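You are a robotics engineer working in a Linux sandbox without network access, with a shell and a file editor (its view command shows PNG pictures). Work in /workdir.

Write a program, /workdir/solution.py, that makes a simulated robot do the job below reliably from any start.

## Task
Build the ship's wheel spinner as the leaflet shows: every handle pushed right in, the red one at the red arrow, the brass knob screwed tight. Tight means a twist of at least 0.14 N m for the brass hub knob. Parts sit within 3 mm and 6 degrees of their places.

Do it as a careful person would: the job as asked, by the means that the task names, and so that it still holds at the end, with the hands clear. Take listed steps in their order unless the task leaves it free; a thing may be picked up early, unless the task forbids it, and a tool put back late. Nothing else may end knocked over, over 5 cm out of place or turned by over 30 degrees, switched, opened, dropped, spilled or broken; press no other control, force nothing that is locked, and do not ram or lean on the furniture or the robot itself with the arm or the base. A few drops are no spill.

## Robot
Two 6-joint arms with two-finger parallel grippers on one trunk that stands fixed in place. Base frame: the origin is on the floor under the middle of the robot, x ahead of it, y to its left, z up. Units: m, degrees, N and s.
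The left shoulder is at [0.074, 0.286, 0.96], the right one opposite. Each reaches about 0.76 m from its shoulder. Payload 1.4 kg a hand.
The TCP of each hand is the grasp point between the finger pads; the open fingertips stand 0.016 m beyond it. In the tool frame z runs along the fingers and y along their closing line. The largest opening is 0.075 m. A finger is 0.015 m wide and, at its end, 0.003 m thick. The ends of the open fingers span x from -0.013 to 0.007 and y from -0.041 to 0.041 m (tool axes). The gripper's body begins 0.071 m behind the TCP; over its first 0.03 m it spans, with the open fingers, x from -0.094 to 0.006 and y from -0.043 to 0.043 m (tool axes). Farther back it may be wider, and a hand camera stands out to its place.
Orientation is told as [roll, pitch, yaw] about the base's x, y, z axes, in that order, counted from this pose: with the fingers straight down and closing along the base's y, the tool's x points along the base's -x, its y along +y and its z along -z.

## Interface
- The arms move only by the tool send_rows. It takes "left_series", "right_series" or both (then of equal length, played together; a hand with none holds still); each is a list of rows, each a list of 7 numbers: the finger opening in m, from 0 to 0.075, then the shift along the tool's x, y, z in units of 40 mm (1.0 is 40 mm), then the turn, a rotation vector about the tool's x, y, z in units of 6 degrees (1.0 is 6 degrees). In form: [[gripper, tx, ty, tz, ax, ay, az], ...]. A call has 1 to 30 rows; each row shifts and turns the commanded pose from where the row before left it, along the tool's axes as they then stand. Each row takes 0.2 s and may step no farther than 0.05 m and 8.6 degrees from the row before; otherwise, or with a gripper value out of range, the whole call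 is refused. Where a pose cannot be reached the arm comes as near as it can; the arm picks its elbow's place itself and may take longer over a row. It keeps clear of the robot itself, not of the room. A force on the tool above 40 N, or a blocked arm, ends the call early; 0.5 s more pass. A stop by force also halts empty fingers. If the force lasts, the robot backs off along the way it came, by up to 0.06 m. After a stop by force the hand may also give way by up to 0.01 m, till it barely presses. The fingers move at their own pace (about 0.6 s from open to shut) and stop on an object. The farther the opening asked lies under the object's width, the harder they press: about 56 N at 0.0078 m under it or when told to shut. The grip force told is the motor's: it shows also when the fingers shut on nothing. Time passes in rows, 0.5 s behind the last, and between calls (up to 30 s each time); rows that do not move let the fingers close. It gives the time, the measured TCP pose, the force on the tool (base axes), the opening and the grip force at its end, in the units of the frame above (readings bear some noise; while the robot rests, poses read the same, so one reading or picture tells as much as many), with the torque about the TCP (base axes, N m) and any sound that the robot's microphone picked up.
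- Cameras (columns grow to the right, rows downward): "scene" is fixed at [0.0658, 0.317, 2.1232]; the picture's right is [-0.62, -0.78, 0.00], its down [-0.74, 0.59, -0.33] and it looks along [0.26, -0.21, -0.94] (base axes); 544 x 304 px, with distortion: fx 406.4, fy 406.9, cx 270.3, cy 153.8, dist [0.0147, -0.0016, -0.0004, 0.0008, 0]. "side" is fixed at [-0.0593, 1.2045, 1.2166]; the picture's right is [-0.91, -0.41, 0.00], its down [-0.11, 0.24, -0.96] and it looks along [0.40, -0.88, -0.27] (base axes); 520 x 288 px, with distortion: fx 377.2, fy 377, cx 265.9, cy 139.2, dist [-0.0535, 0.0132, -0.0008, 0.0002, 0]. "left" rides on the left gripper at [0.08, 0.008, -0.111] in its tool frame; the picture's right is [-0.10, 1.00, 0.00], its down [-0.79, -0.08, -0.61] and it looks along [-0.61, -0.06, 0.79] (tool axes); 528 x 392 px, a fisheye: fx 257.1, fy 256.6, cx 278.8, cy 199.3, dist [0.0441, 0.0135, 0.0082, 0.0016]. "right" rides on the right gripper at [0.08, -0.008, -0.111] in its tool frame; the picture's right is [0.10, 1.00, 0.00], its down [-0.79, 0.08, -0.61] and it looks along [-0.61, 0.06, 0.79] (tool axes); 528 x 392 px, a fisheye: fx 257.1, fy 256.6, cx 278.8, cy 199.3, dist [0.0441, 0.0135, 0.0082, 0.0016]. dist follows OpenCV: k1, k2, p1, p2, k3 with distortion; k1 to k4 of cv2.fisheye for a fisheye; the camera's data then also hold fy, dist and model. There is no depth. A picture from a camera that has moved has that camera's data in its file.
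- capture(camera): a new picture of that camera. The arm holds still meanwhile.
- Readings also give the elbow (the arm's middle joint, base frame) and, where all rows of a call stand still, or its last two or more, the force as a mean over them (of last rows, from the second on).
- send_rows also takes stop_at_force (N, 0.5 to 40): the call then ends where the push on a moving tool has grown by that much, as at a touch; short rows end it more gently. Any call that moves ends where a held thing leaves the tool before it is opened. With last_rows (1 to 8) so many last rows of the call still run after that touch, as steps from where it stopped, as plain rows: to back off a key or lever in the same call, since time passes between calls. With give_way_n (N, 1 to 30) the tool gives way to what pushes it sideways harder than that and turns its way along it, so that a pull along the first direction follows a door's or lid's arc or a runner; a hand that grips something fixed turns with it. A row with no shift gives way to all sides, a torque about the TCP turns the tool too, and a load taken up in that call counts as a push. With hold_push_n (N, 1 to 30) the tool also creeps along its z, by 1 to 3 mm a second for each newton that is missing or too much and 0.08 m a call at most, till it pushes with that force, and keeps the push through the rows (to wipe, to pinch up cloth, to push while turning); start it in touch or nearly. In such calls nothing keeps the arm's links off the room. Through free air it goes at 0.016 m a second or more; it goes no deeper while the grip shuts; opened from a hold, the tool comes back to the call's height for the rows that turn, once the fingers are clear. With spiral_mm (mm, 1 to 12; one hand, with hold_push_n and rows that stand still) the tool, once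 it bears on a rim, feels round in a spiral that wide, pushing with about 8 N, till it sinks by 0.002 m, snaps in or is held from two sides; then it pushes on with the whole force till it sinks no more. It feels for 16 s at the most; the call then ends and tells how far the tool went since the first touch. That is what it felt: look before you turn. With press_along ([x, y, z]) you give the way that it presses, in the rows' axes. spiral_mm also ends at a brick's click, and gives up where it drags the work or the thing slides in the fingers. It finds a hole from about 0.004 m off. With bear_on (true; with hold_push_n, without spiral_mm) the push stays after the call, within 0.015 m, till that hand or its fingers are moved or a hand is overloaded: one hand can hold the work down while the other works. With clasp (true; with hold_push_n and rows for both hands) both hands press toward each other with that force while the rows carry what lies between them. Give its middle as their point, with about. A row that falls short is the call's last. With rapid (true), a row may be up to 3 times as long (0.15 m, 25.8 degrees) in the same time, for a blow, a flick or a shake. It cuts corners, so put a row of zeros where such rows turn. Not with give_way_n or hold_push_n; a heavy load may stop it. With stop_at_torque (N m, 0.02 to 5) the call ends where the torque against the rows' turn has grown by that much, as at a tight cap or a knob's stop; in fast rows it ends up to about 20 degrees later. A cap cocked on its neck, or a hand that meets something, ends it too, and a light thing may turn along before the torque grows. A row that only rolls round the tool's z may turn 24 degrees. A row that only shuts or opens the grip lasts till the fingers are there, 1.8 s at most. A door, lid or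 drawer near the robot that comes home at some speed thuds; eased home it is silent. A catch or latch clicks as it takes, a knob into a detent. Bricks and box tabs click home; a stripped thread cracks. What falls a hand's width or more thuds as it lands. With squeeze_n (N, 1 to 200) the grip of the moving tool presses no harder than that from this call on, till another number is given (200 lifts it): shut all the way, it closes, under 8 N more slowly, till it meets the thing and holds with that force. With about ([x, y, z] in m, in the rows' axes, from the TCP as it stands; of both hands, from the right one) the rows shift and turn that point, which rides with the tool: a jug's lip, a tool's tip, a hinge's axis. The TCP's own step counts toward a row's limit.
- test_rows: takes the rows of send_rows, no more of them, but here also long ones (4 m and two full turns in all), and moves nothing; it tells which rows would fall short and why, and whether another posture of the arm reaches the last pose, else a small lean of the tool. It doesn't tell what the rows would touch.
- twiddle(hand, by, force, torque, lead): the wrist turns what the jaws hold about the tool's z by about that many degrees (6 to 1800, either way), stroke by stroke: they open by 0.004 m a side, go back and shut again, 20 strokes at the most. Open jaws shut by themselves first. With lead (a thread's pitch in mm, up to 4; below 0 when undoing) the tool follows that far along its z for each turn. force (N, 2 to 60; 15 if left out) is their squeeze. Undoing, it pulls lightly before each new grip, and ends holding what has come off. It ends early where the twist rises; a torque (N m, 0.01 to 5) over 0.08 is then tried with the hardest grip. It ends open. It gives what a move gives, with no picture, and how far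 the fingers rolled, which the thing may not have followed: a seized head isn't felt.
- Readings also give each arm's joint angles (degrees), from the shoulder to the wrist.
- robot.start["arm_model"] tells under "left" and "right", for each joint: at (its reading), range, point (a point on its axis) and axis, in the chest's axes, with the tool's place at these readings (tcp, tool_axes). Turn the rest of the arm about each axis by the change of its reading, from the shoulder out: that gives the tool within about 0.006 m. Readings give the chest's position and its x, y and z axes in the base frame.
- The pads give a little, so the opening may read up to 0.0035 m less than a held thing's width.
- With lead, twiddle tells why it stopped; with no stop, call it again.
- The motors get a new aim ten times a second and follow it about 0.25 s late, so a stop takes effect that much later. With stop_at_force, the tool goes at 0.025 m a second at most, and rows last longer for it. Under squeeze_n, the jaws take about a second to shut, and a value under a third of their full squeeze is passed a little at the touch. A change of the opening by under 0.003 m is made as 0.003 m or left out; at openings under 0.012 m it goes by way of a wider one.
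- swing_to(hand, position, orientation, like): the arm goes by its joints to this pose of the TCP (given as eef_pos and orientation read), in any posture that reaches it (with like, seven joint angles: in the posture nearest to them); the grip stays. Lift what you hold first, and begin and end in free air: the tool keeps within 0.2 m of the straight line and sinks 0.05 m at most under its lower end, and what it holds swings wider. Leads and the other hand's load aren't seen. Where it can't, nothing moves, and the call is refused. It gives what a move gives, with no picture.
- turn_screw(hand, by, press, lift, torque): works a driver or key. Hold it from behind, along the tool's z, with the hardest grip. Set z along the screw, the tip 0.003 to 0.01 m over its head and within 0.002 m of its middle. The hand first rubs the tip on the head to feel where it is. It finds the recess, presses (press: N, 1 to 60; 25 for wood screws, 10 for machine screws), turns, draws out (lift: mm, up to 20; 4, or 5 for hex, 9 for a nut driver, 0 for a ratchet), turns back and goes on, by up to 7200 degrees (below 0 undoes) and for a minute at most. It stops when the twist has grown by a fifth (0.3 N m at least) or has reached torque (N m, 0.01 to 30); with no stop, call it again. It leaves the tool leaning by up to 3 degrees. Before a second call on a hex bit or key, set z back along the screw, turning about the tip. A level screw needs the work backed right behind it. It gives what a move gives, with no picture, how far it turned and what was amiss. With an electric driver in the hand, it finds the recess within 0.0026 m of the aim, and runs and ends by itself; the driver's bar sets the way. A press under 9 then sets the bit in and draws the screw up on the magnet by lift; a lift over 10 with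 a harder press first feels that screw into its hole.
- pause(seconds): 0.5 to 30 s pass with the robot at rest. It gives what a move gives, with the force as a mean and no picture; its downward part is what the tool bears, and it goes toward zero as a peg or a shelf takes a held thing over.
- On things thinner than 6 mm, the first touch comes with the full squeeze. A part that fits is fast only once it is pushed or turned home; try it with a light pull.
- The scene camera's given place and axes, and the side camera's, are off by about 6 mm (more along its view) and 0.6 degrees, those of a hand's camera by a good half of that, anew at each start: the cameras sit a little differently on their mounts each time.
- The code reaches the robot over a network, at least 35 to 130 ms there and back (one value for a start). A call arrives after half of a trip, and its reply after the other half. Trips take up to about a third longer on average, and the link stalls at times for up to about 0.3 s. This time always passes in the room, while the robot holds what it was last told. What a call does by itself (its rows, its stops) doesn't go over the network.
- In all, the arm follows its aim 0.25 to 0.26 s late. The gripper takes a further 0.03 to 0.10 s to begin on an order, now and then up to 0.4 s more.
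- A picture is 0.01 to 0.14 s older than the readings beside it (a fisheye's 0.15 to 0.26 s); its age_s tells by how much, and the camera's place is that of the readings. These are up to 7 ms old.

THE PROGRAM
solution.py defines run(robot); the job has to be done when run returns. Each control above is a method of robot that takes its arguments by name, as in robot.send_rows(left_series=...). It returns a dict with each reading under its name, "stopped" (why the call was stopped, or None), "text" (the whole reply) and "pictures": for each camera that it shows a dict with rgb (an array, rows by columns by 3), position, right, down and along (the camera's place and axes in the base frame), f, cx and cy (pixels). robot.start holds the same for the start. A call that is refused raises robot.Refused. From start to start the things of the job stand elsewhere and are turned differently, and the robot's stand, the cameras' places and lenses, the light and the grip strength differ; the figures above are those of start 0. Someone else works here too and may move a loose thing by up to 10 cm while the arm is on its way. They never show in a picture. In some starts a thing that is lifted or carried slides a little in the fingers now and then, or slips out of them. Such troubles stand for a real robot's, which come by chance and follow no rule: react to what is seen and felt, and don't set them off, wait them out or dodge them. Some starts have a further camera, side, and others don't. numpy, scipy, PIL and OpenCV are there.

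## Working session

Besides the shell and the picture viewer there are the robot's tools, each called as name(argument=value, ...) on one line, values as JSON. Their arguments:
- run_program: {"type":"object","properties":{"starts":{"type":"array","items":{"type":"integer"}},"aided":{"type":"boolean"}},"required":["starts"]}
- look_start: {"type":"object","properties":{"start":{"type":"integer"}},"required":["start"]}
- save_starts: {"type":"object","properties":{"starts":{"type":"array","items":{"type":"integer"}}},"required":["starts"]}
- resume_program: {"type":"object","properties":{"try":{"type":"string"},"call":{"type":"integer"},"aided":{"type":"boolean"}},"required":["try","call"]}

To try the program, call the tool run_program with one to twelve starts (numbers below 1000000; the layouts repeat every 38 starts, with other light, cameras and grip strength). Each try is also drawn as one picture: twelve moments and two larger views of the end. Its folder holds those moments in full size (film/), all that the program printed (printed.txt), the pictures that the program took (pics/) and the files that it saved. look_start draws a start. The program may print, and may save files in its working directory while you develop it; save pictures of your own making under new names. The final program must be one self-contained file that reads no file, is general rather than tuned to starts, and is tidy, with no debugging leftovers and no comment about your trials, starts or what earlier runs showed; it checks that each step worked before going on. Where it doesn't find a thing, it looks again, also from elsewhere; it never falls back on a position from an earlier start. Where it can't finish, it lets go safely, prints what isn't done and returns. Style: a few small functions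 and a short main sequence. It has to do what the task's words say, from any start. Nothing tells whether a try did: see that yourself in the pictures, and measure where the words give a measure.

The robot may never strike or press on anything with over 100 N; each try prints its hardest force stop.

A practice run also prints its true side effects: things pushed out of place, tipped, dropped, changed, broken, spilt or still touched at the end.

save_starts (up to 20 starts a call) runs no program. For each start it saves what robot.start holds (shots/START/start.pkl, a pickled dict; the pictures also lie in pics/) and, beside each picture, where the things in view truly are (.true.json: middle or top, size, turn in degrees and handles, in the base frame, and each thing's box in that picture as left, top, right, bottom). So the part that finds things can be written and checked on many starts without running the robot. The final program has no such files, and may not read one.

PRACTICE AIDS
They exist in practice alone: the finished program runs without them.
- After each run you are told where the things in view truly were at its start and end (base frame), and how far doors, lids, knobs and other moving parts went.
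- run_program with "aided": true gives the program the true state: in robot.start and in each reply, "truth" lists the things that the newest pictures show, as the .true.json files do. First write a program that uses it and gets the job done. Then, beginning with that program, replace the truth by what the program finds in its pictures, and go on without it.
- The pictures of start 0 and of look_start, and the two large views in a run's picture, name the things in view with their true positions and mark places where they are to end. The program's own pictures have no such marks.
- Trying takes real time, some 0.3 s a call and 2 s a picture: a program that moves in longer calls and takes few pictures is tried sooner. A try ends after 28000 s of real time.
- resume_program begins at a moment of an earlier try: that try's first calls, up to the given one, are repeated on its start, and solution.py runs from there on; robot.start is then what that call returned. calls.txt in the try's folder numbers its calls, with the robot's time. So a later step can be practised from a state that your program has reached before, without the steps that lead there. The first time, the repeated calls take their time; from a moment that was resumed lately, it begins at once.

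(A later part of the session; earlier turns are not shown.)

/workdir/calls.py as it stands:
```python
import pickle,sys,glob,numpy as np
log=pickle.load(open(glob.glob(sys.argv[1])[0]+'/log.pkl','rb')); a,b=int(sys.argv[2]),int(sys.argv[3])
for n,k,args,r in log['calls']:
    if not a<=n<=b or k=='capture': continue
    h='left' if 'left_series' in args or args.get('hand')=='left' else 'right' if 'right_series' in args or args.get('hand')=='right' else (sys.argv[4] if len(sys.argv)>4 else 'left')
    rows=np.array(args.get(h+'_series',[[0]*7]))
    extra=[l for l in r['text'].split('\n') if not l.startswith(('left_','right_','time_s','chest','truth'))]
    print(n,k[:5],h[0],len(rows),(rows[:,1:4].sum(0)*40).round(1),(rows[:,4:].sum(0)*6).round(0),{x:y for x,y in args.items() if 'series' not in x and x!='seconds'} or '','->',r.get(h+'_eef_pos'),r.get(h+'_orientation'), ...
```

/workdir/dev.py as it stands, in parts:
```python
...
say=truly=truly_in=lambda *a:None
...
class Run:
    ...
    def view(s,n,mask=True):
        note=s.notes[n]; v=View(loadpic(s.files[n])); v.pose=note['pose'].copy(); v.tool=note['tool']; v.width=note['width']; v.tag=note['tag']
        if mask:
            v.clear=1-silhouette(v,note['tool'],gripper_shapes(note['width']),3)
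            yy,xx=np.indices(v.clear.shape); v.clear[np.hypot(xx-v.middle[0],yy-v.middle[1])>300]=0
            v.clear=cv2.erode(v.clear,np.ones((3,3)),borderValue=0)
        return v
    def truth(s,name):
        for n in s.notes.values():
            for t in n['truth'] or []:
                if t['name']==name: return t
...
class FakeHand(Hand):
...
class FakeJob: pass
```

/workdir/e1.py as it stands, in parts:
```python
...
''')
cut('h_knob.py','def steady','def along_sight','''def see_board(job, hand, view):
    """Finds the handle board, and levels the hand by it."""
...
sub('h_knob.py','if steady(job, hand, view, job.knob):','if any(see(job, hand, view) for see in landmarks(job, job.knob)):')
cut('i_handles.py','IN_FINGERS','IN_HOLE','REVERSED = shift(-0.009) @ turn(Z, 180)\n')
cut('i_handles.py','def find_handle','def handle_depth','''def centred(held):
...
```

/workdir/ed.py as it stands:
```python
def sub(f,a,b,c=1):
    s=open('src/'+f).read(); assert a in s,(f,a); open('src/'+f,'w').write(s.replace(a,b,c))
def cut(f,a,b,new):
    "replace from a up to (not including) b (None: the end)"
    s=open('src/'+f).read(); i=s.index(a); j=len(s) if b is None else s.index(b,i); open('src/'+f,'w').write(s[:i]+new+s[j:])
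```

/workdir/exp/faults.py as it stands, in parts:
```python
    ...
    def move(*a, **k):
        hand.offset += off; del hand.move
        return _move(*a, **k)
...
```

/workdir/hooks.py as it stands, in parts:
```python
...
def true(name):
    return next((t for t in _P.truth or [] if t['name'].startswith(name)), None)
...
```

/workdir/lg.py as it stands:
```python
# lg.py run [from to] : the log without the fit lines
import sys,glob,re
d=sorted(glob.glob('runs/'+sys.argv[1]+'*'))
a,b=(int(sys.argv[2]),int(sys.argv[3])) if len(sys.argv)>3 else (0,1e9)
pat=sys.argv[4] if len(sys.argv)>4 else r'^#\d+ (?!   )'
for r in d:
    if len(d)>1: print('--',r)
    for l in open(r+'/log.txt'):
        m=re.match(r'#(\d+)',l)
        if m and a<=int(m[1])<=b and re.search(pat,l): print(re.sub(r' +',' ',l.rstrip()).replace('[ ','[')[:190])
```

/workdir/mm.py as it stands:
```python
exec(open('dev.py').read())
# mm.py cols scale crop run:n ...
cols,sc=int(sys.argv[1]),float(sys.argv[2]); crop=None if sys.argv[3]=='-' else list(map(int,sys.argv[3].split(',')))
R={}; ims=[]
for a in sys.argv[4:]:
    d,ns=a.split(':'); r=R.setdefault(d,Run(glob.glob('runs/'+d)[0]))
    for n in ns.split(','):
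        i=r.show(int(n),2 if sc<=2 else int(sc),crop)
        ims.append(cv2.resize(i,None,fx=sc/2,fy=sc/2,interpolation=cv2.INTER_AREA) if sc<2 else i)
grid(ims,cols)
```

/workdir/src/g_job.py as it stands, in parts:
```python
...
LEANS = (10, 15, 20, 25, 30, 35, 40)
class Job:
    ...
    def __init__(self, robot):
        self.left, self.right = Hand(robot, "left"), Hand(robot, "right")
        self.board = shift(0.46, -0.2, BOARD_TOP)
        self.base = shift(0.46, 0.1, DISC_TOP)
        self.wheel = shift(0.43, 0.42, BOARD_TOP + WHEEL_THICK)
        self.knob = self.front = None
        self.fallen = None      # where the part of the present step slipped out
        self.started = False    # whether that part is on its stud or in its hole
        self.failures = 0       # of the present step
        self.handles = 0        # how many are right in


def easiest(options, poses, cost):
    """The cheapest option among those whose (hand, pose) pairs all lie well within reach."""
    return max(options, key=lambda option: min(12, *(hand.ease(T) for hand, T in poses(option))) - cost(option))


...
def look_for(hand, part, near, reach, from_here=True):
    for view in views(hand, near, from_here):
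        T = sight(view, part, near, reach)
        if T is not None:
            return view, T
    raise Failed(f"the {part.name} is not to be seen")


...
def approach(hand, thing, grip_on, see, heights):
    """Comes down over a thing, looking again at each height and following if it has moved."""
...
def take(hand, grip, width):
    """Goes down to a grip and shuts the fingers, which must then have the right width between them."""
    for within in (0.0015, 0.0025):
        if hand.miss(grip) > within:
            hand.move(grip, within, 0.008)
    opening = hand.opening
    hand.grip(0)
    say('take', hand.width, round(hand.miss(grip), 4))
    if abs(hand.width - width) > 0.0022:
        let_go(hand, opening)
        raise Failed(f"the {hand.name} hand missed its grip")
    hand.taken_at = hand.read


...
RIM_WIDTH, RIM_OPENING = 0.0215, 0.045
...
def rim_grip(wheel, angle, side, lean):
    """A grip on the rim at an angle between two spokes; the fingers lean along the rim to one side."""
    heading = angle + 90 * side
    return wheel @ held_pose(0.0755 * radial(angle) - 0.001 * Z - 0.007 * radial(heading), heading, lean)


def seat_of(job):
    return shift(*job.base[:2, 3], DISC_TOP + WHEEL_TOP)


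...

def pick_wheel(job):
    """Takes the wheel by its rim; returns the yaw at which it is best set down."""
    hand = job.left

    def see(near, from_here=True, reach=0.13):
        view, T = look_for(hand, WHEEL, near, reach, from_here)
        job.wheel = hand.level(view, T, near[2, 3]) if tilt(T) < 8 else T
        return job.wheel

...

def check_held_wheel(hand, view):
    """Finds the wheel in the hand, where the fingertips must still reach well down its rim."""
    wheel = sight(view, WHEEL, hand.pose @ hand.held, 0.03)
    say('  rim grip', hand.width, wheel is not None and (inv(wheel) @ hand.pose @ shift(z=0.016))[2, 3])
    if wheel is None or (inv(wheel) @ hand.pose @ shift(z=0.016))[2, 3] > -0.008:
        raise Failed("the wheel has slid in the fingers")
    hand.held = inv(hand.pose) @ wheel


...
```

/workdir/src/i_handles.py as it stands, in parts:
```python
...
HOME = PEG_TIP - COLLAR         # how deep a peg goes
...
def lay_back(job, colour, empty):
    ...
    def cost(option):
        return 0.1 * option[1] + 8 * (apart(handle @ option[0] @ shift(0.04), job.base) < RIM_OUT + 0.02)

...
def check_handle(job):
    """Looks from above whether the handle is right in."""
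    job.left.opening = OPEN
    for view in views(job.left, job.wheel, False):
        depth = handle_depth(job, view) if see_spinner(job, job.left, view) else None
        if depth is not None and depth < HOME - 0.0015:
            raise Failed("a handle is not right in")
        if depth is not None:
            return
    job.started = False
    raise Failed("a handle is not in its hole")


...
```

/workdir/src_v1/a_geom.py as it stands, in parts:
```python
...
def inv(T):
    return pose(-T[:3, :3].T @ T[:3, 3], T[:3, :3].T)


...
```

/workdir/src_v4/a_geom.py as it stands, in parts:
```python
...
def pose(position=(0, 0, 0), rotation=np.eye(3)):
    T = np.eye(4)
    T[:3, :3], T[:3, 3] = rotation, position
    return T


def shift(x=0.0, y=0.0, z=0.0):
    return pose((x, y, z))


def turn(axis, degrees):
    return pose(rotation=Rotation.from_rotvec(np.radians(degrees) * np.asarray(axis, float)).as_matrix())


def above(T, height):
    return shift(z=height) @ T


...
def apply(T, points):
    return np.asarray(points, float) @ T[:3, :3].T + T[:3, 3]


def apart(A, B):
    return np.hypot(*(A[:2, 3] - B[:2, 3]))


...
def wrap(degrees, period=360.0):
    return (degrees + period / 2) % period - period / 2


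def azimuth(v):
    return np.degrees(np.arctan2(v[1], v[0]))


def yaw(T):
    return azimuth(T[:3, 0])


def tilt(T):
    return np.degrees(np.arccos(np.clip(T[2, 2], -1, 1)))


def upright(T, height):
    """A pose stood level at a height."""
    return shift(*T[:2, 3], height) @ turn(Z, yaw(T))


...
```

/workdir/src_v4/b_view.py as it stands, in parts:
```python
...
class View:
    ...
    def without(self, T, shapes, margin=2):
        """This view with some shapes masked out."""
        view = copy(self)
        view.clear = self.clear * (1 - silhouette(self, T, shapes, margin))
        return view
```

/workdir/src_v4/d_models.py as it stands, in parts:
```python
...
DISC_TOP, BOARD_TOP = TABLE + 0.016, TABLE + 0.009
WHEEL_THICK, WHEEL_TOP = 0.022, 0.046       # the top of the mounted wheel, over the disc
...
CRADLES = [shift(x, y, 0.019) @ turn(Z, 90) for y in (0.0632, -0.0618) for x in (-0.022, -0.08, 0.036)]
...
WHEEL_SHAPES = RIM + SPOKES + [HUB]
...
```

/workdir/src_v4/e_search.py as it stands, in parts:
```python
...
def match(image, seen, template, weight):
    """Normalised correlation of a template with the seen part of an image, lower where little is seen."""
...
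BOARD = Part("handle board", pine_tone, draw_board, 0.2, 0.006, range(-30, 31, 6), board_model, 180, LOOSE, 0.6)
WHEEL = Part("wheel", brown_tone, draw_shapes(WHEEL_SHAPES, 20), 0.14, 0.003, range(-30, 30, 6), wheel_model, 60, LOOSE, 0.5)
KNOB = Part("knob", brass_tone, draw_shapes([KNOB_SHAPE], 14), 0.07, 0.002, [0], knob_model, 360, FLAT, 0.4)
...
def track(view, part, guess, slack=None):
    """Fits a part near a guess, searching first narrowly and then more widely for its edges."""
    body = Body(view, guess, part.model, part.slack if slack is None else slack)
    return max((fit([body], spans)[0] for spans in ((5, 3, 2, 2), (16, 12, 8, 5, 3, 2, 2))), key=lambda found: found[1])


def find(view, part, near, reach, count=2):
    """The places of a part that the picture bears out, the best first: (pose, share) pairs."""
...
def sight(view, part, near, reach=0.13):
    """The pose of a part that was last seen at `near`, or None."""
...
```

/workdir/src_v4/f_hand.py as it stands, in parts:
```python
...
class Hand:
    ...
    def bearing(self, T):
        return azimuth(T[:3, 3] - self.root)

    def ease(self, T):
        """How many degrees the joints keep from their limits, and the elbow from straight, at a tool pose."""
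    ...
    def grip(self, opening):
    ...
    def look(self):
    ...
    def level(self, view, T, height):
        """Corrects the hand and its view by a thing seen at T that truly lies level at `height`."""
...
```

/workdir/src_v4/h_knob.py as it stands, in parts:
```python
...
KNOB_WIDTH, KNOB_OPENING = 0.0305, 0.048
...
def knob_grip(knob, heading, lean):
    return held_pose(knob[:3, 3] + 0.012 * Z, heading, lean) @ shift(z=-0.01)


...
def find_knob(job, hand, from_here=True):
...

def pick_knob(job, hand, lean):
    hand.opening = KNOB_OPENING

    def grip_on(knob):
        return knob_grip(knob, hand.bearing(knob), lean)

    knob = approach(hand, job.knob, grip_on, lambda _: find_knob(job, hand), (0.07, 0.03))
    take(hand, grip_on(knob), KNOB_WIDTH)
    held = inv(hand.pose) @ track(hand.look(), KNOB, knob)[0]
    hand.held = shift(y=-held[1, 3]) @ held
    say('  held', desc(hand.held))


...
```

```bash
cd /workdir && cat > /tmp/s.py <<'E'
exec(open('dev.py').read())
from multiprocessing import Pool
def f(d):
    r=Run(d); out=[]
    F=[x for x in r.log['fits'] if x['model']=='wheel_model']
    tags=sorted({x['tag'][0] for x in F})[:3]
    w=r.truth('ship wheel'); b=r.truth('wheel board')
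    for n in tags:
        x=max([x for x in F if x['tag'][0]==n],key=lambda x:x['q'])
        v=r.view(n); v.pose=x['pose'].copy(); h=FakeHand(v); W=h.level(v,x['T'],.791)
        v2=v.without(W,WHEEL_SHAPES)
        near=shift(*W[:2,3],BOARD_TOP)
        R=find(v2,BOARD._replace(enough=0),near,.13)
        if not R: out.append('none'); continue
        T,q=R[0]
        e=((T-W)[:2,3]-(np.array(b['centre'])-w['centre'])[:2])*1e3 if b and w else None
        out.append(f'{q:.2f} {e if e is None else e.round()}')
    return d[5:],out
with Pool(8) as p:
    for o in p.map(f,sorted(glob.glob('runs/027*')+glob.glob('runs/03[134]*'))): print(*o)
E
python3 /tmp/s.py
```

```text
027_start38 ['0.99 [-6.  2.]', '0.99 [-5.  2.]', '1.00 [-5.  2.]']
027_start41 ['1.00 [-0. -1.]', '1.00 [-1. -0.]', '1.00 [-1. -0.]']
027_start44 ['0.99 [4. 1.]', '0.98 [ 6. -0.]', '1.00 [8. 0.]']
027_start46 ['1.00 [-2. -2.]', '0.99 [-2. -0.]', '1.00 [-2. -0.]']
027_start48 ['1.00 [-4. -2.]', '0.99 [-4. -1.]', '0.99 [-4. -1.]']
027_start53 ['1.00 [-0.  0.]', '0.99 [ 0. -1.]', '1.00 [ 1. -1.]']
027_start60 ['1.00 [-1.  3.]', '1.00 [-0.  1.]', '0.99 [-0.  1.]']
027_start63 ['1.00 [-1.  0.]', '1.00 [-2.  0.]', '1.00 [-2.  0.]']
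027_start64 ['1.00 [0. 0.]', '0.99 [-1. -1.]', '0.99 [-1. -1.]']
027_start71 ['0.99 [-1. -1.]', '1.00 [-1.  0.]', '0.99 [-1.  1.]']
027_start72 ['0.99 [-0. -0.]', '0.99 [-0. -1.]', '0.99 [ 0. -1.]']
027_start73 ['1.00 [-2. -2.]', '1.00 [-2. -1.]', '1.00 [-1. -1.]']
031_start102 ['0.98 [-0.  0.]', '1.00 [-1. -1.]', '1.00 [-1. -1.]']
031_start109 ['1.00 [-1. -1.]', '0.99 [-1.  0.]', '0.99 [-1.  0.]']
031_start110 ['1.00 [-1. -1.]', '0.99 [-1. -2.]', '1.00 [-0. -2.]']
031_start111 ['0.99 [-2. -2.]', '1.00 [-2. -1.]', '1.00 [-2. -1.]']
031_start129 ['0.99 [-0.  1.]', '1.00 [-0. -1.]', '1.00 [ 0. -1.]']
031_start76 ['1.00 [-5.  2.]', '1.00 [-5.  2.]', '1.00 [-5.  3.]']
031_start79 ['1.00 [-0. -0.]', '1.00 [-1.  0.]', '0.99 [-1. -0.]']
031_start82 ['0.99 [4. 1.]', '1.00 [ 3. -1.]', '0.94 [ 6. -1.]']
031_start83 ['0.99 [-0. -3.]', '1.00 [-0. -2.]', '1.00 [-0. -2.]']
031_start86 ['0.99 [-5. -2.]', '1.00 [-4. -1.]', '1.00 [-4. -1.]']
031_start90 ['0.99 [-3.  0.]', '1.00 [-3. -1.]', '0.98 [-2. -1.]']
031_start91 ['1.00 [-0. -0.]', '1.00 [ 0. -1.]', '1.00 [ 1. -1.]']
033_start0 ['1.00 [-6.  2.]', '1.00 [-6.  2.]', '0.99 [-5.  3.]']
033_start1 ['1.00 [-0.  0.]', '0.99 [-0.  1.]', '1.00 [0. 1.]']
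033_start10 ['1.00 [-5. -2.]', '1.00 [-5. -0.]', '0.99 [-5. -2.]']
033_start11 ['0.99 [-3.  1.]', '1.00 [-4.  2.]', '1.00 [-3.  2.]']
033_start12 ['1.00 [-0. -1.]', '0.99 [-1. -2.]', '1.00 [-1. -2.]']
033_start2 ['0.99 [3. 2.]', '1.00 [3. 3.]', '0.99 [4. 2.]']
033_start3 ['1.00 [ 0. -0.]', '1.00 [-1.  0.]', '1.00 [-1.  0.]']
033_start4 ['1.00 [-2. -1.]', '1.00 [-2. -2.]', '1.00 [-2. -1.]']
033_start5 ['1.00 [-2. -1.]', '1.00 [-2. -1.]', '1.00 [-1. -1.]']
033_start6 ['0.99 [3. 1.]', '1.00 [ 9. -1.]', '1.00 [ 6. -0.]']
033_start7 ['0.99 [-0. -3.]', '0.99 [-0. -2.]', '1.00 [ 0. -2.]']
033_start9 ['1.00 [-2. -3.]', '1.00 [-3. -2.]', '1.00 [-3. -2.]']
034_start13 ['1.00 [-1. -1.]', '1.00 [-1. -1.]', '0.99 [-1. -1.]']
034_start14 ['0.99 [-3.  0.]', '1.00 [-3. -1.]', '1.00 [-2. -1.]']
034_start15 ['0.99 [-0.  0.]', '1.00 [-0. -1.]', '1.00 [ 0. -1.]']
034_start16 ['0.98 [-1.  1.]', '1.00 [-1.  2.]', '0.99 [-1.  1.]']
034_start17 ['1.00 [ 1. -1.]', '0.99 [ 2. -2.]', '1.00 [ 0. -2.]']
034_start18 ['0.99 [-3. -4.]', '1.00 [-3. -3.]', '1.00 [-4. -4.]']
034_start19 ['1.00 [-3. -3.]', '1.00 [-5. -1.]', '1.00 [-4. -2.]']
034_start2 ['1.00 [3. 2.]', '1.00 [3. 3.]', '1.00 [3. 2.]']
034_start20 ['1.00 [-2. -1.]', '0.98 [-1. -1.]', '0.99 [-2. -1.]']
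034_start21 ['1.00 [-1. -1.]', '1.00 [-2. -1.]', '0.99 [-1. -1.]']
034_start22 ['1.00 [0. 3.]', '0.99 [0. 1.]', '0.99 [1. 1.]']
034_start23 ['1.00 [-2. -0.]', '1.00 [-2. -0.]', '1.00 [-2. -0.]']
```

```bash
cd /workdir && python3 calls.py runs/034_start21 908 918 right 60 | cut -c1-170; python3 calls.py runs/034_start21 976 984 right 60 | cut -c1-170;  python3 lg.py 034_start23 755 800 | cut -c1-130; python3 calls.py runs/034_start23 762 769 right 160 | cut -c1-270; python3 calls.py runs/034_start23 783 792 left 100 | cut -c1-210
```

```text
908 send_ r 2 [ 1.2  0.5 31.5] [-1.  0.  1.]  -> [0.3438, -0.0098, 0.818] [-1.0, 3.6, 33.3] [-0.3, 0.5, 3.1] [-0.03, 0.03, 0.06] 0.0384 right joints allow a turn about th
909 pause r 1 [0 0 0] [0 0 0]  -> [0.3437, -0.0099, 0.8181] [-1.0, 3.6, 33.3] [-1.0, -0.5, 2.0] [-0.04, -0.05, 0.0] 0.0384 
911 send_ r 5 [-1.7  0.3 35. ] [-1.  0.  2.]  -> [0.3371, -0.0116, 0.7925] [0.8, 5.2, 32.0] [-4.7, -5.3, 16.1] [1.03, -0.57, -0.04] 0.0382 right joints allow a turn about
912 send_ r 2 [-6.7 -2.3  8.9] [ 1. -1.  0.]  -> [0.336, -0.0117, 0.7911] [0.7, 5.8, 32.0] [-1.7, -4.3, 25.9] [1.53, -0.81, 0.02] 0.0382 right joints allow a turn about t
913 send_ r 2 [-7.7 -2.8  7.4] [ 1. -2.  0.]  -> [0.3352, -0.0126, 0.7871] [0.5, 6.2, 32.0] [-3.1, -4.6, 30.7] [2.0, -0.92, 0.0] 0.0382 right joints allow a turn about th
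914 send_ r 2 [-8.4 -2.4  3.2] [ 1. -2.  0.]  -> [0.3359, -0.0128, 0.7862] [0.2, 6.1, 32.0] [-6.1, -6.1, 30.9] [2.17, -1.02, 0.01] 0.0382 right joints allow a turn about 
915 send_ r 2 [-7.9 -1.9  2.4] [ 1. -2.  0.]  -> [0.3383, -0.0139, 0.7851] [-0.2, 5.2, 32.0] [-11.2, -9.5, 34.2] [2.51, -1.23, 0.02] 0.0381 right joints allow a turn abou
916 send_ r 1 [-6.3  0.3  1.5] [ 0. -1.  0.]  -> [0.3388, -0.014, 0.785] [-0.5, 5.2, 32.1] [-11.9, -11.5, 36.2] [2.66, -1.32, 0.19] 0.0381 right joints allow a turn about
917 send_ r 1 [-5.9  0.7  1.4] [ 0. -1.  0.]  -> [0.3285, -0.0192, 0.7915] [0.3, 8.2, 32.7] [-1.5, -1.2, 3.8] [0.13, -0.03, 0.05] 0.0382 right joints allow a turn about t
918 send_ r 5 [ 13.9   0.5 -96.3] [ 0. -0. -0.]  -> [0.3342, -0.0151, 0.8801] [-0.2, 5.5, 32.6] [-0.1, -1.0, -2.6] [0.05, 0.0, 0.05] 0.0384 right joints allow a turn abou
976 pause r 1 [0 0 0] [0 0 0]  -> [0.3747, -0.1715, 0.8188] [2.8, 2.4, 93.4] [-1.3, -0.1, 1.3] [0.05, 0.07, -0.01] 0.0163 stops so far: 1, the hardest at 40 N
978 send_ r 1 [-1.  -1.9 18.8] [-0.  0.  0.]  -> [0.3749, -0.1717, 0.804] [2.8, 2.6, 93.5] [-0.3, 4.0, 14.4] [-0.02, -0.01, 0.06] 0.0163 right joints allow a turn about t
979 send_ r 1 [-0.6 -1.   4. ] [-0. -0.  0.]  -> [0.375, -0.1724, 0.8029] [3.0, 3.0, 93.5] [-3.0, 2.1, 19.0] [0.04, -0.09, 0.03] 0.0163 right joints allow a turn about th
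980 send_ r 1 [-1.3 -0.9  2.9] [ 0. -1.  0.]  -> [0.3751, -0.1727, 0.802] [2.9, 3.5, 93.1] [-2.5, 4.8, 21.2] [0.02, -0.17, -0.02] 0.0163 right joints allow a turn about t
981 send_ r 1 [-1.6 -0.8  1.9] [ 0. -1. -0.]  -> [0.3747, -0.1735, 0.8014] [2.8, 3.2, 93.2] [-1.3, 4.8, 24.4] [-0.06, -0.02, -0.01] 0.0163 right joints allow a turn about
982 send_ r 3 [-0.  0.  0.] [ 0. -0.  0.]  -> [0.3785, -0.1746, 0.8024] [1.8, 3.7, 93.6] [-3.3, -1.6, 1.7] [-0.05, -0.08, 0.02] 0.0344 right joints allow a turn about the
983 send_ r 3 [0. 0. 0.] [ 0. -0.  0.]  -> [0.3764, -0.175, 0.8012] [2.3, 3.6, 93.3] [1.9, 2.3, -1.4] [-0.09, 0.02, -0.02] 0.0378 right joints allow a turn about the tool
984 send_ r 4 [  2.8   1.8 -44.9] [0. 0. 0.]  -> [0.3766, -0.1751, 0.8449] [2.2, 3.5, 93.3] [0.3, -0.1, -2.3] [-0.01, -0.09, 0.02] 0.0378 right joints allow a turn about 
#755 spinner [0. 0.1 46.1] tilt [0. -0.1] yaw -94.4 <numb 449 103 797 y-14 t0> <ship 449 103 811 y-71 t0>
#755 tip [-5.5 0.1 3.2] <depths 13.5/-1 -2.1/2 13.1/-1 15.5/0 15.5/-1 15.2/-1>
#758 spinner [0. 0.1 46.1] tilt [0. -0.1] yaw -94.4 <numb 449 103 797 y-14 t0> <ship 449 103 811 y-71 t0>
#758 tip [-2.7 0.1 2.5] <depths 13.5/-1 0.7/3 13.1/-1 15.5/0 15.5/-1 15.2/-1>
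#761 spinner [0. 0.1 46.1] tilt [0. -0.1] yaw -94.4 <numb 449 103 797 y-14 t0> <ship 450 103 811 y-71 t0>
#761 tip [6.4 0. -2.4] <depths 14.2/-1 9.3/4 14.0/-1 15.8/0 15.2/-1 14.2/-1>
#761 pushed 8 6.4 -2.4
#764 spinner [0. 0.1 46.1] tilt [0. -0.1] yaw -94.4 <numb 452 105 797 y-14 t0> <ship 452 106 811 y-71 t0>
#764 tip [6.9 -0.4 -5.4] <depths 14.2/-1 9.9/4 14.0/-1 14.5/-1 15.2/-1 14.4/-1>
#764 pushed 10 6.9 -5.4
#768 FAILED fit_handle the right hand does not reach its aim
#781 == fit_handle
#784 cradles ['brown', 'none', 'none', 'none', 'none', 'none']
#784 present 3 3 10
#788 spinner [0.1 -0.2 46.1] tilt [-0.2 -0.1] yaw -95.2 <numb 440 95 797 y-15 t0> <ship 440 95 811 y-72 t0>
#790 send_rows stopped: stopped in row 2 (left hand): the force on the tool passed its limit at 41 N (the readings are from after 
#790 FAILED fit_handle the left hand was stopped on its way
#793 == fit_handle
#796 cradles ['brown', 'none', 'none', 'none', 'none', 'none']
#796 present -2 -2 10
#800 spinner [0.2 -0.2 46.1] tilt [-0.2 -0.2] yaw -94.3 <numb 440 95 797 y-15 t0> <ship 440 95 811 y-71 t0>
762 send_ r 12 [-0. -0.  0.] [-0. -0.  0.] {'hold_push_n': 10, 'press_along': [-0.9825046695790406, 0.005791018886313595, 0.18614789377169774]} -> [0.3785, 0.0316, 0.8259] [-0.1, -7.9, 49.7] [-10.6, -13.4, 0.9] [0.03, -0.04, 0.03] 0.0164 right joints allow a turn about 
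763 pause r 1 [0 0 0] [0 0 0]  -> [0.3789, 0.0318, 0.8256] [-0.1, -7.9, 49.7] [-10.4, -11.8, 0.7] [0.02, -0.08, 0.05] 0.0164 stops so far: 2, the hardest at 40 N
765 send_ r 4 [30.1  0.1 -3.3] [  0. -15.  -0.]  -> [0.3805, 0.0313, 0.8188] [-0.9, -29.7, 50.0] [2.5, 3.1, 6.3] [-0.37, 0.31, -0.09] 0.0164 right joints allow a turn about the tool's z of: [120.0, -110.0] stops so far: 2, the hardest at 40 N
766 send_ r 4 [ 26.    1.6 -16.7] [-1.  7. -0.]  -> [0.372, 0.0245, 0.8241] [-0.2, -28.0, 50.0] [6.9, 5.9, -3.5] [-0.07, 0.05, -0.04] 0.0164 right joints allow a turn about the tool's z of: [120.0, -110.0] stops so far: 2, the hardest at 40 N
767 send_ r 3 [19.1 -0.4 -6.8] [ 0.  5. -0.]  -> [0.3654, 0.0182, 0.8254] [-0.1, -25.7, 50.7] [3.9, 5.1, -3.4] [0.06, -0.02, -0.06] 0.0164 right joints allow a turn about the tool's z of: [120.0, -110.0] stops so far: 2, the hardest at 40 N
768 send_ r 2 [11.6 -1.3 -1.3] [0. 3. 0.]  -> [0.3473, -0.0042, 0.8203] [-0.4, -19.1, 50.5] [-0.2, 0.8, 1.7] [0.09, -0.04, 0.05] 0.0164 right joints allow a turn about the tool's z of: [120.0, -110.0] stops so far: 2, the hardest at 40 N
769 send_ r 4 [-22.2  -0.4 -64.2] [-0. -0.  0.]  -> [0.3449, -0.0076, 0.8843] [-0.5, -17.4, 50.6] [0.4, 0.0, -2.5] [0.05, -0.02, 0.03] 0.0164 right joints allow a turn about the tool's z of: [120.0, -110.0] stops so far: 2, the hardest at 40 N
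783 pause l 1 [0 0 0] [0 0 0]  -> [0.3215, 0.3009, 0.9518] [-2.2, -11.1, 0.6] [3.0, 0.2, 0.3] [0.07, -0.02, 0.01] 0.0418 stops so far: 2, the hardest at 40 N
785 send_ l 10 [-126.5  -93.6   96.5] [ 2.  0. 10.]  -> [0.457, 0.1913, 0.8902] [-3.0, -11.8, -9.4] [-6.8, 2.2, 0.0] [-0.02, -0.03, -0.04] 0.0448 left joints allow a turn about the tool's z of: [120.0, -110.0] 
786 send_ l 2 [ 5.1  3.6 22.5] [-0.  0.  0.]  -> [0.4561, 0.1932, 0.8668] [-2.8, -11.2, -9.2] [-0.2, -0.3, 3.1] [-0.04, 0.07, -0.03] 0.0448 left joints allow a turn about the tool's z of: [120.0, -110.0] stops 
787 pause l 1 [0 0 0] [0 0 0]  -> [0.4557, 0.1935, 0.8665] [-2.8, -11.1, -9.2] [1.1, -0.7, 1.9] [-0.04, 0.02, 0.03] 0.0448 stops so far: 2, the hardest at 40 N
789 send_ l 7 [  9.9 -23.6  45.2] [ 0. -0.  6.]  -> [0.4509, 0.1772, 0.8329] [-0.7, -12.2, -15.2] [-1.6, 5.1, 27.6] [-0.47, 0.3, -0.04] 0.0442 left joints allow a turn about the tool's z of: [120.0, -120.0] sto
790 send_ l 2 [ 1.5 -8.3 11.8] [ 1.  0. -0.]  -> [0.4528, 0.1775, 0.8357] [0.6, -11.9, -16.0] [-0.4, 1.3, 16.6] [-0.22, 0.16, 0.01] 0.0448 left joints allow a turn about the tool's z of: [120.0, -120.0] stops s
791 send_ r 9 [132.9 -80.7 -40.4] [  2. -10.  13.]  -> [0.3192, -0.2988, 0.9494] [-0.1, -11.2, -0.1] [5.3, 1.7, 0.5] [-0.02, 0.0, -0.04] 0.0364 right joints allow a turn about the tool's z of: [120.0, -120.0] s
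792 send_ l 3 [-10.2   0.5 -48.5] [ 0.  0. -0.]  -> [0.4498, 0.1776, 0.8746] [0.5, -10.7, -16.1] [1.0, -0.1, -3.7] [0.04, -0.04, -0.04] 0.0448 left joints allow a turn about the tool's z of: [120.0, -120.0] sto
```

```bash
cd /workdir && cat > /tmp/s.py <<'E'
import glob,re,pickle,numpy as np
rows=[]
for d in sorted(glob.glob('runs/03[134]*')):
    log=pickle.load(open(d+'/log.pkl','rb')); L=open(d+'/log.txt').read().split('\n')
    checks=[(int(m[1]),float(m[2])) for l,l2 in zip(L,L[1:]+['']) for m in [re.match(r'#(\d+)   depth [\d.]+ ([\d.]+)',l)] if m and ('== fit_handle' in l2 or l2=='')]
    # true depths per hole (angle relative to the wheel's yaw)
    D={k:[] for k in range(6)}
    for nt in log['notes']:
        T=nt['truth'] or []; w=[t for t in T if t['name']=='ship wheel']
        if not w or nt['tag'][1]!='left': continue
        w=w[0]
        for t in T:
            if 'wheel handle' in t['name']:
                v=np.array(t['centre'])-w['centre']; r=np.hypot(*v[:2])
                if r<.112 and abs(v[2])<.004:
                    k=int(round((np.degrees(np.arctan2(v[1],v[0]))-w['yaw'])/60))%6; D[k].append((nt['tag'][0],117-r*1e3))
    out=[]
    for k,(n,m) in enumerate(checks[:6]):
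        x=[v for t,v in D[k] if t>=n]
        if x: rows.append((m,np.mean(x),len(x),k)); out.append(f'{m:.1f}/{np.mean(x):.1f}')
    print(d[5:],*out)
R=np.array(rows); print(np.percentile(R[:,0],[0,5,25,50,75,100]),np.percentile(R[R[:,2]>4,1],[0,5,25,50,75,100]))
E
python3 /tmp/s.py
```

```text
031_start102 15.9/16.1 15.8/15.8 15.8/16.0 15.7/16.1 15.8/15.9 16.0/16.6
031_start109 15.6/15.9 15.8/16.1 15.5/15.8 15.8/16.0 15.5/15.3 15.7/15.8
031_start110 15.5/15.7 15.4/15.5 15.3/15.5 15.4/15.9 15.2/15.9 15.3/16.0
031_start111 15.6/16.0 15.9/16.1 15.7/16.0 15.8/16.1 15.5/15.9 15.5/16.6
031_start129 15.4/15.9 15.6/15.9 15.3/16.1 15.5/16.0 15.3/15.9 15.3/15.7
031_start76 15.3/15.2 15.7/15.7 14.7/15.6 14.6/14.9 15.6/16.2 15.3/16.0
031_start79 16.0/15.8 16.3/16.2 16.0/16.1 16.1/16.0 16.0/15.3 16.0/15.4
031_start82 15.0/16.0 15.5/16.2 15.4/15.7 15.4/15.8 15.3/15.7 15.1/15.2
031_start83 15.9/15.8 15.9/16.1 15.6/16.0 15.9/16.0 15.7/15.8 15.7/16.0
031_start86 15.6/15.9 15.9/16.0 15.8/15.9 15.8/16.2 15.6/15.8 15.5/15.6
031_start90 15.4/15.8 15.9/16.1 15.6/16.0 15.8/15.8 15.4/16.0 15.5/16.6
031_start91 15.5/15.6 15.8/15.7 15.2/15.7 15.5/16.2 15.4/15.9 15.6/16.0
033_start0 15.7/15.8 15.4/15.7 13.7/14.6 15.1/15.6 15.2/16.3 15.6/16.2
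033_start1 15.7/15.8 16.1/15.7 15.8/15.9 15.6/15.7 15.9/16.0 16.0/16.1
033_start10 15.5/15.5 15.8/16.1 15.9/15.9 15.5/16.0 15.6/15.9 15.6/16.7
033_start11 15.8/15.7 15.3/15.6 15.8/16.0 15.7/16.3 15.6/16.0 15.6/15.8
033_start12
033_start2 16.0/15.2 15.9/15.8 16.1/15.3 16.1/16.0 15.8/15.2
033_start3 14.9/15.3 16.1/16.2 15.9/16.1 16.2/15.7 16.1/15.4 16.2/16.1
033_start4 15.5/15.7 16.3/15.7 16.1/15.5 14.5/14.6 15.7/15.9 15.8/15.6
033_start5
033_start6 14.8/14.8 15.0/15.6 15.1/15.4 15.7/15.7 15.1/16.0 15.6/15.1
033_start7
033_start9 15.6/16.0 16.2/16.1 15.7/15.4 15.9/16.0 16.2/15.6 15.9/16.3
034_start13 15.6/15.8 15.6/16.0 15.4/15.7 15.5/15.6 15.3/15.9 15.3/15.0
034_start14 15.6/15.7 15.7/15.7 15.5/16.0 15.7/16.4 15.5/16.0 15.5/15.9
034_start15 15.2/15.9 14.2/14.1 13.6/14.1 15.4/15.6 15.4/15.9 15.1/16.3
034_start16 15.7/15.6 16.1/15.6 15.9/15.6 16.1/15.3 16.0/16.5 15.4/16.6
034_start17 15.8/15.9 16.2/15.7 16.1/15.8 16.3/15.9 15.9/16.2 15.8/15.6
034_start18 15.9/15.6 15.9/15.8 15.9/15.9 15.9/16.1 15.8/15.9 16.1/16.6
034_start19 15.4/15.6 15.3/15.7 15.5/15.6 15.0/15.0 15.7/16.1 16.1/15.7
034_start2 15.7/15.7 15.2/15.7 16.0/15.9 15.8/15.5 15.0/15.5 15.7/16.2
034_start20 15.7/15.9 15.7/15.9 15.7/16.0 15.8/15.7 15.6/15.6 15.6/16.1
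034_start21 15.6/15.4 15.6/15.7 15.8/15.7 16.5/15.5 16.6/15.5 14.4/13.7
034_start22
034_start23 15.7/15.4 15.8/14.3 16.0/14.8 15.7/15.6 15.9/15.4 16.1/15.6
[13.6 15.  15.4 15.7 15.9 16.6] [14.06425161 14.88842709 15.59507423 15.77613943 15.97045949 16.39636466]
```

```bash
cd /workdir && cat > /tmp/e.py <<'E'
from ed import *
cut('g_job.py','def pick_wheel','def check_held_wheel','''def find_wheel(job, from_here=True, reach=0.13):
    view, T = look_for(job.left, WHEEL, job.wheel, reach, from_here)
    job.wheel = job.left.level(view, T, job.wheel[2, 3]) if tilt(T) < 8 else T
    return view


def plan_rim_grip(job):
    """A grip away from the places to avoid, and the yaw at which the wheel is then best set down."""
    hand = job.left

    def poses(way):
        *grip, goal = way
        return [(hand, above(rim_grip(T, *grip), h)) for T in (job.wheel, seat_of(job) @ turn(Z, goal)) for h in (0, 0.08)]

    def cost(way):
        grips = [T for _, T in poses(way)[::2]]
        return (0.1 * way[2] + 0.05 * sum(abs(wrap(azimuth(-T[:3, 0]) - hand.bearing(T))) for T in grips)
                + 14 * sum(apart(grips[0], place) < 0.045 for place in job.avoid))

    ways = [(angle, side, lean, hand.bearing(job.base) + aside - angle - 90 * side)
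            for angle, side, lean, aside in product(range(30, 360, 60), (1, -1), LEANS[:5], (-40, -20, 0, 20, 40))]
    return easiest(ways, poses, cost)


def pick_wheel(job):
    """Takes the wheel, clear of the peg in the middle of its board; returns the yaw at which to set it down."""
    hand = job.left

    def see(_):
        find_wheel(job)
        return job.wheel

    hand.opening = RIM_OPENING
    if job.fallen is not None:
        job.wheel, job.fallen = upright(job.fallen, BOARD_TOP + WHEEL_THICK), None
    view = find_wheel(job, False, 0.25)
    board = sight(view.without(job.wheel, WHEEL_SHAPES), BOARD, shift(*job.wheel[:2, 3], BOARD_TOP))
    if board is not None:
        job.avoid.append(board)
    for _ in range(3):
        planned, (*grip, goal) = job.wheel, plan_rim_grip(job)
        say('grip', grip, round(goal), board is not None and round(apart(board, rim_grip(job.wheel, *grip)), 3))
        approach(hand, job.wheel, lambda T: rim_grip(T, *grip), see, [0.08])
        if apart(planned, job.wheel) < 0.015 and abs(wrap(yaw(planned) - yaw(job.wheel))) < 10:
            break
    approach(hand, job.wheel, lambda T: rim_grip(T, *grip), see, [0.03])
    job.avoid.append(rim_grip(job.wheel, *grip))
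    take(hand, rim_grip(job.wheel, *grip), RIM_WIDTH)
    hand.held = inv(hand.pose) @ job.wheel
    hand.move(above(hand.pose, 0.035), 0.01, 0.008)
    check_held_wheel(hand, hand.look())
    return goal


''')
sub('g_job.py','''        self.knob = self.front = None
''','''        self.knob = self.front = None
        self.avoid = []         # places at which the wheel is better not taken
''')
sub('g_job.py','''    for within in (0.0015, 0.0025):
''','''    if apart(hand.pose, grip) > 0.009:
        hand.move(above(grip, hand.pose[2, 3] - grip[2, 3]))
    for within in (0.0015, 0.0025):
''')
sub('i_handles.py','return 0.1 * option[1] + 8 *','return 0.2 * abs(option[1] - 20) + 8 *')
sub('i_handles.py','depth < HOME - 0.0015:','depth < HOME - 0.0002 - 0.0004 * min(job.failures, 3):')
E
PYTHONPATH=. python3 /tmp/e.py; cat > /tmp/s.py <<'E'
exec(open('dev.py').read())
# offline: the planned grip, its ease and its distance from the peg in each layout
tr={}
for d in sorted(glob.glob('runs/027*')+glob.glob('runs/03[134]*')):
    r=Run(d); s=int(d.split('start')[1])%38
    b=r.truth('wheel board')
    if b: tr[s]=b
for s in range(38):
    st=pickle.load(open(f'shots/{s}/start.pkl','rb')); T={}
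    for f in glob.glob(f'shots/{s}/pics/*.true.json'):
        for t in json.load(open(f))['things']: T[t['name']]=t
    b=T.get('wheel board') or tr.get(s); w=T['ship wheel']; base=T['numbered spinner base']
    h=FakeHand.__new__(FakeHand); h.tilt,h.offset=np.eye(3),np.zeros(3); h.root=np.array(st["chest position"]) + np.array(st["arm_model"]['left']["point"][0]) * [1, 1, 0]
    job=FakeJob(); job.left=h; job.wheel=shift(*w['centre'][:2],.791)@turn(Z,w['yaw']); job.base=shift(*base['centre'][:2],DISC_TOP)
    out=[]; job.avoid=[]
    for k in range(4):
        if k and b: job.avoid.append(shift(*b['centre']))
        *g,goal=plan_rim_grip(job); G=rim_grip(job.wheel,*g)
        e=min(h.ease(above(rim_grip(W,*g),z)) for W in (job.wheel,seat_of(job)@turn(Z,goal)) for z in (0,.08))
        out.append(f"{g} e{e:.0f} d{apart(G,shift(*b['centre']))*1e3 if b else -1:.0f}")
        if k: job.avoid.append(G)
    print(s,*out,sep='   ')
E
python3 /tmp/s.py
```

```text
0   [210, -1, 15] e21 d73   [210, -1, 15] e21 d73   [30, 1, 15] e21 d116   [330, 1, 15] e21 d130
1   [150, 1, 10] e36 d56   [150, 1, 10] e36 d56   [330, -1, 10] e35 d127   [30, -1, 10] e36 d131
2   [150, -1, 10] e13 d132   [150, -1, 10] e13 d132   [270, 1, 10] e13 d67   [210, -1, 10] e13 d108
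3   [330, -1, 10] e36 d129   [330, -1, 10] e36 d129   [90, 1, 10] e36 d85   [270, -1, 10] e33 d107
4   [150, 1, 10] e34 d65   [150, 1, 10] e34 d65   [330, -1, 10] e34 d107   [30, -1, 10] e34 d116
5   [210, 1, 10] e26 d76   [210, 1, 10] e26 d76   [90, -1, 10] e26 d76   [30, -1, 10] e21 d76
6   [270, 1, 25] e15 d168   [270, 1, 25] e15 d168   [150, -1, 25] e15 d96   [210, 1, 25] e15 d145
7   [330, -1, 10] e21 d117   [330, -1, 10] e21 d117   [90, 1, 10] e21 d121   [150, 1, 10] e21 d77
8   [90, -1, 10] e33 d76   [90, -1, 10] e33 d76   [210, 1, 10] e33 d76   [270, 1, 20] e18 d76
9   [30, 1, 10] e32 d30   [210, -1, 10] e32 d169   [270, -1, 10] e32 d151   [90, 1, 10] e23 d64
10   [270, 1, 10] e15 d22   [150, -1, 10] e15 d112   [90, -1, 30] e15 d131   [330, 1, 30] e12 d61
11   [30, -1, 10] e31 d96   [30, -1, 10] e31 d96   [210, 1, 10] e31 d168   [150, 1, 10] e31 d183
12   [270, -1, 10] e26 d119   [270, -1, 10] e26 d119   [90, 1, 10] e26 d68   [30, 1, 10] e26 d113
13   [30, 1, 10] e14 d84   [30, 1, 10] e14 d84   [210, -1, 10] e14 d104   [270, -1, 10] e14 d126
14   [210, 1, 10] e18 d123   [210, 1, 10] e18 d123   [30, -1, 10] e18 d69   [90, -1, 10] e18 d118
15   [90, -1, 25] e22 d105   [90, -1, 25] e22 d105   [210, 1, 25] e22 d168   [270, 1, 25] e22 d142
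16   [150, -1, 10] e32 d117   [150, -1, 10] e32 d117   [270, 1, 10] e32 d69   [90, -1, 10] e24 d106
17   [270, 1, 10] e33 d99   [270, 1, 10] e33 d99   [90, -1, 10] e33 d74   [150, -1, 10] e33 d105
18   [30, -1, 10] e22 d166   [30, -1, 10] e22 d166   [150, 1, 10] e22 d75   [330, -1, 10] e21 d157
19   [330, -1, 10] e34 d112   [330, -1, 10] e34 d112   [90, 1, 10] e34 d65   [270, -1, 10] e17 d104
20   [210, 1, 10] e32 d124   [210, 1, 10] e32 d124   [90, -1, 10] e32 d113   [30, -1, 10] e31 d63
21   [90, 1, 10] e33 d73   [90, 1, 10] e33 d73   [330, -1, 10] e33 d105   [270, -1, 10] e33 d93
22   [270, -1, 10] e23 d26   [90, 1, 10] e23 d172   [30, 1, 10] e23 d150   [330, -1, 10] e23 d101
23   [210, 1, 10] e25 d76   [210, 1, 10] e25 d76   [90, -1, 10] e25 d76   [30, -1, 10] e25 d76
24   [150, 1, 10] e32 d-1   [150, 1, 10] e32 d-1   [330, -1, 10] e32 d-1   [30, -1, 10] e32 d-1
25   [270, -1, 10] e32 d61   [270, -1, 10] e32 d61   [90, 1, 10] e32 d115   [30, 1, 10] e32 d121
26   [270, 1, 10] e31 d103   [270, 1, 10] e31 d103   [150, -1, 10] e31 d103   [90, -1, 10] e31 d70
27   [30, 1, 15] e21 d-1   [30, 1, 15] e21 d-1   [210, -1, 15] e21 d-1   [270, -1, 15] e21 d-1
28   [210, 1, 10] e26 d76   [210, 1, 10] e26 d76   [90, -1, 10] e26 d76   [30, -1, 10] e22 d76
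29   [270, -1, 10] e33 d-1   [270, -1, 10] e33 d-1   [30, 1, 10] e33 d-1   [90, 1, 10] e33 d-1
30   [90, -1, 10] e25 d132   [90, -1, 10] e25 d132   [210, 1, 10] e25 d87   [30, -1, 10] e25 d109
31   [210, 1, 10] e32 d-1   [210, 1, 10] e32 d-1   [30, -1, 10] e32 d-1   [90, -1, 10] e32 d-1
32   [330, 1, 10] e26 d44   [150, -1, 10] e26 d167   [210, -1, 10] e26 d158   [30, 1, 10] e20 d50
33   [210, -1, 10] e16 d103   [210, -1, 10] e16 d103   [30, 1, 10] e16 d64   [330, 1, 10] e16 d97
34   [330, 1, 20] e22 d72   [330, 1, 20] e22 d72   [150, -1, 20] e22 d113   [210, -1, 20] e22 d127
35   [210, 1, 10] e23 d76   [210, 1, 10] e23 d76   [90, -1, 10] e23 d76   [30, -1, 25] e13 d76
36   [210, 1, 10] e14 d-1   [210, 1, 10] e14 d-1   [90, -1, 10] e14 d-1   [30, -1, 15] e21 d-1
37   [210, 1, 10] e24 d-1   [210, 1, 10] e24 d-1   [90, -1, 10] e24 d-1   [30, -1, 10] e24 d-1
```

```bash
cd /workdir && cat > /tmp/s.py <<'E'
exec(open('dev.py').read())
seen=set()
for d in sorted(glob.glob('runs/0[0123]*')):
    try: log=pickle.load(open(d+'/log.pkl','rb'))
    except Exception: continue
    prev={}; B=None
    grips=[c[0] for c in log['calls'] for h in ('left_series','right_series') if h in c[2] and c[2][h][-1][0]==0]
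    for nt in log.get('notes',[]):
        T={t['name']:t for t in nt.get('truth') or []}
        B=T.get('handle board',B)
        for name in ('brass hub knob','ship wheel','numbered spinner base','handle board','red wheel handle'):
            if name not in T: continue
            p=np.array(T[name]['centre']); n=nt['tag'][0]
            if name in prev and np.linalg.norm(p-prev[name][1])>.02 and not any(prev[name][0]-6<g<=n for g in grips) and B:
                M=inv(shift(*B['centre'])@turn(Z,B['yaw']+90))
                print(d[5:],name,prev[name][0],n,(apply(M,prev[name][1])*1e3).round(),'->',(apply(M,p)*1e3).round())
            prev[name]=(n,p)
E
python3 /tmp/s.py
```

```text
Traceback (most recent call last):
  File "/tmp/s.py", line 7, in <module>
    grips=[c[0] for c in log['calls'] for h in ('left_series','right_series') if h in c[2] and c[2][h][-1][0]==0]
                         ~~~^^^^^^^^^
TypeError: list indices must be integers or slices, not str
```

```bash
cd /workdir && sed -i "s/^    prev={}; B=None/    if not isinstance(log,dict): continue\n    prev={}; B=None/" /tmp/s.py && python3 /tmp/s.py
```

```text
023_start1 brass hub knob 46 51 [114.  33.   8.] -> [71. 88.  8.]
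024_start6 brass hub knob 180 183 [-121.  239.   -1.] -> [-83. 186.  -1.]
025_start0 brass hub knob 66 70 [113.  34.   8.] -> [71. 93.  8.]
031_start102 brass hub knob 64 67 [78. 37.  8.] -> [70.  7.  8.]
031_start129 brass hub knob 70 74 [88. 29.  8.] -> [ 65. -33.   8.]
034_start15 brass hub knob 80 84 [88. 29.  8.] -> [ 67. -26.   8.]
```

```bash
cd /workdir && cat > /tmp/e.py <<'E'
from ed import *
cut('h_knob.py','def pick_knob','    held = inv(hand.pose) @ track','''def knob_heading(job, hand, lean):
    """The heading at which the fingers have room beside the loose knob; after a failure, another one."""
    def poses(aside):
        return [(hand, above(knob_grip(job.knob, hand.bearing(job.knob) + aside, lean), h)) for h in (0, 0.07)]

    def cost(aside):
        fingers = apply(poses(aside)[0][1], list(product((-0.02, -0.007, 0.006), (-0.029, 0.029), [0])))
        x, y, _ = np.vstack([apply(inv(job.board @ cradle), fingers) for cradle in CRADLES]).T
        room = min(*np.hypot(np.maximum(abs(x) - 0.02, 0), y) - 0.012, *np.hypot(*(fingers - job.base[:3, 3]).T[:2]) - 0.112)
        return 0.05 * abs(aside - (0, 40, -40)[job.failures % 3]) - 1500 * min(room, 0.008)

    return hand.bearing(job.knob) + easiest(range(-90, 91, 10), poses, cost)


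def pick_knob(job, hand, lean):
    hand.opening = KNOB_OPENING
    for _ in range(3):
        heading = knob_heading(job, hand, lean)
        say('heading', round(heading - hand.bearing(job.knob)))
        approach(hand, job.knob, lambda T: knob_grip(T, heading, lean), lambda _: find_knob(job, hand), (0.07, 0.03))
        if abs(knob_heading(job, hand, lean) - heading) < 15:
            break
    take(hand, knob_grip(job.knob, heading, lean), KNOB_WIDTH)
''')
sub('h_knob.py','track(hand.look(), KNOB, knob)[0]','track(hand.look(), KNOB, job.knob)[0]')
E
PYTHONPATH=. python3 /tmp/e.py; python3 mm.py 2 2 100,0,430,260 031_start129:74,77 034_start15:84,87 2>&1 | tail -1; python3 lg.py 031_start129 66 90 | cut -c1-130; python3 lg.py 034_start15 78 95 | cut -c1-130
```

```text
KeyError: 77
#70 knob [586.9 -278.5 769. ] tilt [0. 0.] yaw 1.1 <bras 586 -279 781 y-90 t0>
#70 pass 20 [380.7 -97.8 760. ] tilt [0. 0.] yaw 1.3
#74 knob [565.8 -341.1 769. ] tilt [0. 0.] yaw 1.8 <bras 563 -341 781 y-90 t0>
#80 knob [564.6 -341.4 769. ] tilt [0. 0.] yaw 1.6 <bras 563 -341 781 y-90 t0>
#83 knob [564.9 -340.9 769. ] tilt [0. 0.] yaw 0.5 <bras 563 -341 781 y-90 t0>
#85 take 0.0307 0.0007
#87 held [3.3 0. 21. ] tilt [-0.2 -19.8] yaw 174.3
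#80 knob [586.8 -278.7 769. ] tilt [0. 0.] yaw 0.6 <bras 586 -279 781 y-90 t0>
#80 pass 20 [380.4 -97.2 760. ] tilt [0. 0.] yaw 1.2
#84 knob [567.7 -333.4 769. ] tilt [0. 0.] yaw -0.6 <bras 565 -334 781 y-90 t0>
#89 knob [566.9 -334.7 769. ] tilt [0. 0.] yaw 0.7 <bras 565 -334 781 y-90 t0>
#93 knob [566.7 -334.9 769. ] tilt [0. 0.] yaw -0.6 <bras 565 -334 781 y-90 t0>
#95 take 0.0307 0.0018
```

```bash
cd /workdir && python3 mm.py 3 2 130,0,430,260 031_start129:80,83,87; cp v/a.png v/b.png; cat > /tmp/s.py <<'E'
exec(open('dev.py').read())
for s in (0,1,3,6,15,20,21,26):
    st=pickle.load(open(f'shots/{s}/start.pkl','rb')); T={}
    for f in glob.glob(f'shots/{s}/pics/*.true.json'):
        for t in json.load(open(f))['things']: T[t['name']]=t
    job=FakeJob(); job.failures=0; B=T['handle board']
    job.board=shift(*B['centre'][:2],BOARD_TOP)@turn(Z,B['yaw']+90); job.base=shift(*T['numbered spinner base']['centre'][:2],DISC_TOP)
    for name,lean in (('right',20),('left',15)):
        h=FakeHand.__new__(FakeHand); h.tilt,h.offset=np.eye(3),np.zeros(3); h.root=np.array(st["chest position"]) + np.array(st["arm_model"][name]["point"][0]) * [1, 1, 0]
        out=[]
        for k in [shift(*T['brass hub knob']['centre'][:2],BOARD_TOP)]+[job.board@shift(*np.array(p)/1e3) for p in ((71,88),(70,7),(65,-33),(65,60),(10,0),(36,0),(36,115))]:
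            job.knob=k; a=knob_heading(job,h,lean); out.append(f"{a-h.bearing(k):.0f}(e{h.ease(above(knob_grip(k,a,lean),.07)):.0f})")
        print(s,name,*out)
E
python3 /tmp/s.py
```

```text
0 right 0(e-40) 0(e-6) 0(e11) 0(e17) -20(e4) 10(e39) 50(e21) 30(e9)
0 left 0(e-211) 30(e-147) 0(e-197) 50(e-232) 40(e-162) 0(e-160) -10(e-178) -30(e-106)
1 right 0(e-21) 0(e-1) -10(e22) 0(e31) -30(e9) 0(e46) 40(e33) 20(e9)
1 left 0(e-113) 20(e-58) 0(e-97) 40(e-123) 30(e-68) 0(e-64) -20(e-81) -30(e-14)
3 right 0(e40) 0(e44) 0(e52) 0(e53) -20(e49) 10(e57) 50(e46) 30(e48)
3 left 0(e-138) 30(e-80) 0(e-130) 50(e-165) 40(e-96) 0(e-102) -10(e-116) -20(e-43)
6 right 0(e6) 0(e13) 0(e19) 10(e22) -10(e19) -20(e44) -60(e24) 40(e22)
6 left 0(e-189) 30(e-148) 0(e-205) 50(e-244) 40(e-166) 0(e-174) -10(e-190) -20(e-106)
15 right 0(e13) 0(e20) 0(e23) 10(e25) -10(e24) -20(e46) -60(e28) 50(e26)
15 left 0(e-254) 30(e-199) 0(e-260) 50(e-301) 40(e-219) 0(e-225) -10(e-242) -20(e-154)
20 right 0(e-35) 0(e2) 0(e23) 0(e31) -30(e10) 0(e46) 40(e33) 20(e12)
20 left 0(e-99) 30(e-57) 0(e-98) 50(e-127) 30(e-67) 0(e-66) -20(e-82) -30(e-10)
21 right 0(e52) 0(e51) 0(e54) 0(e55) -20(e52) 10(e58) 50(e48) 30(e50)
21 left 0(e-109) 40(e-77) 0(e-126) 50(e-162) 40(e-92) 0(e-101) -10(e-114) -20(e-39)
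26 right 0(e53) 0(e52) 0(e54) 0(e55) -20(e52) 20(e57) 50(e48) 40(e49)
26 left 0(e-174) 30(e-136) 0(e-191) 50(e-229) 40(e-154) 0(e-160) -10(e-176) -20(e-95)
```

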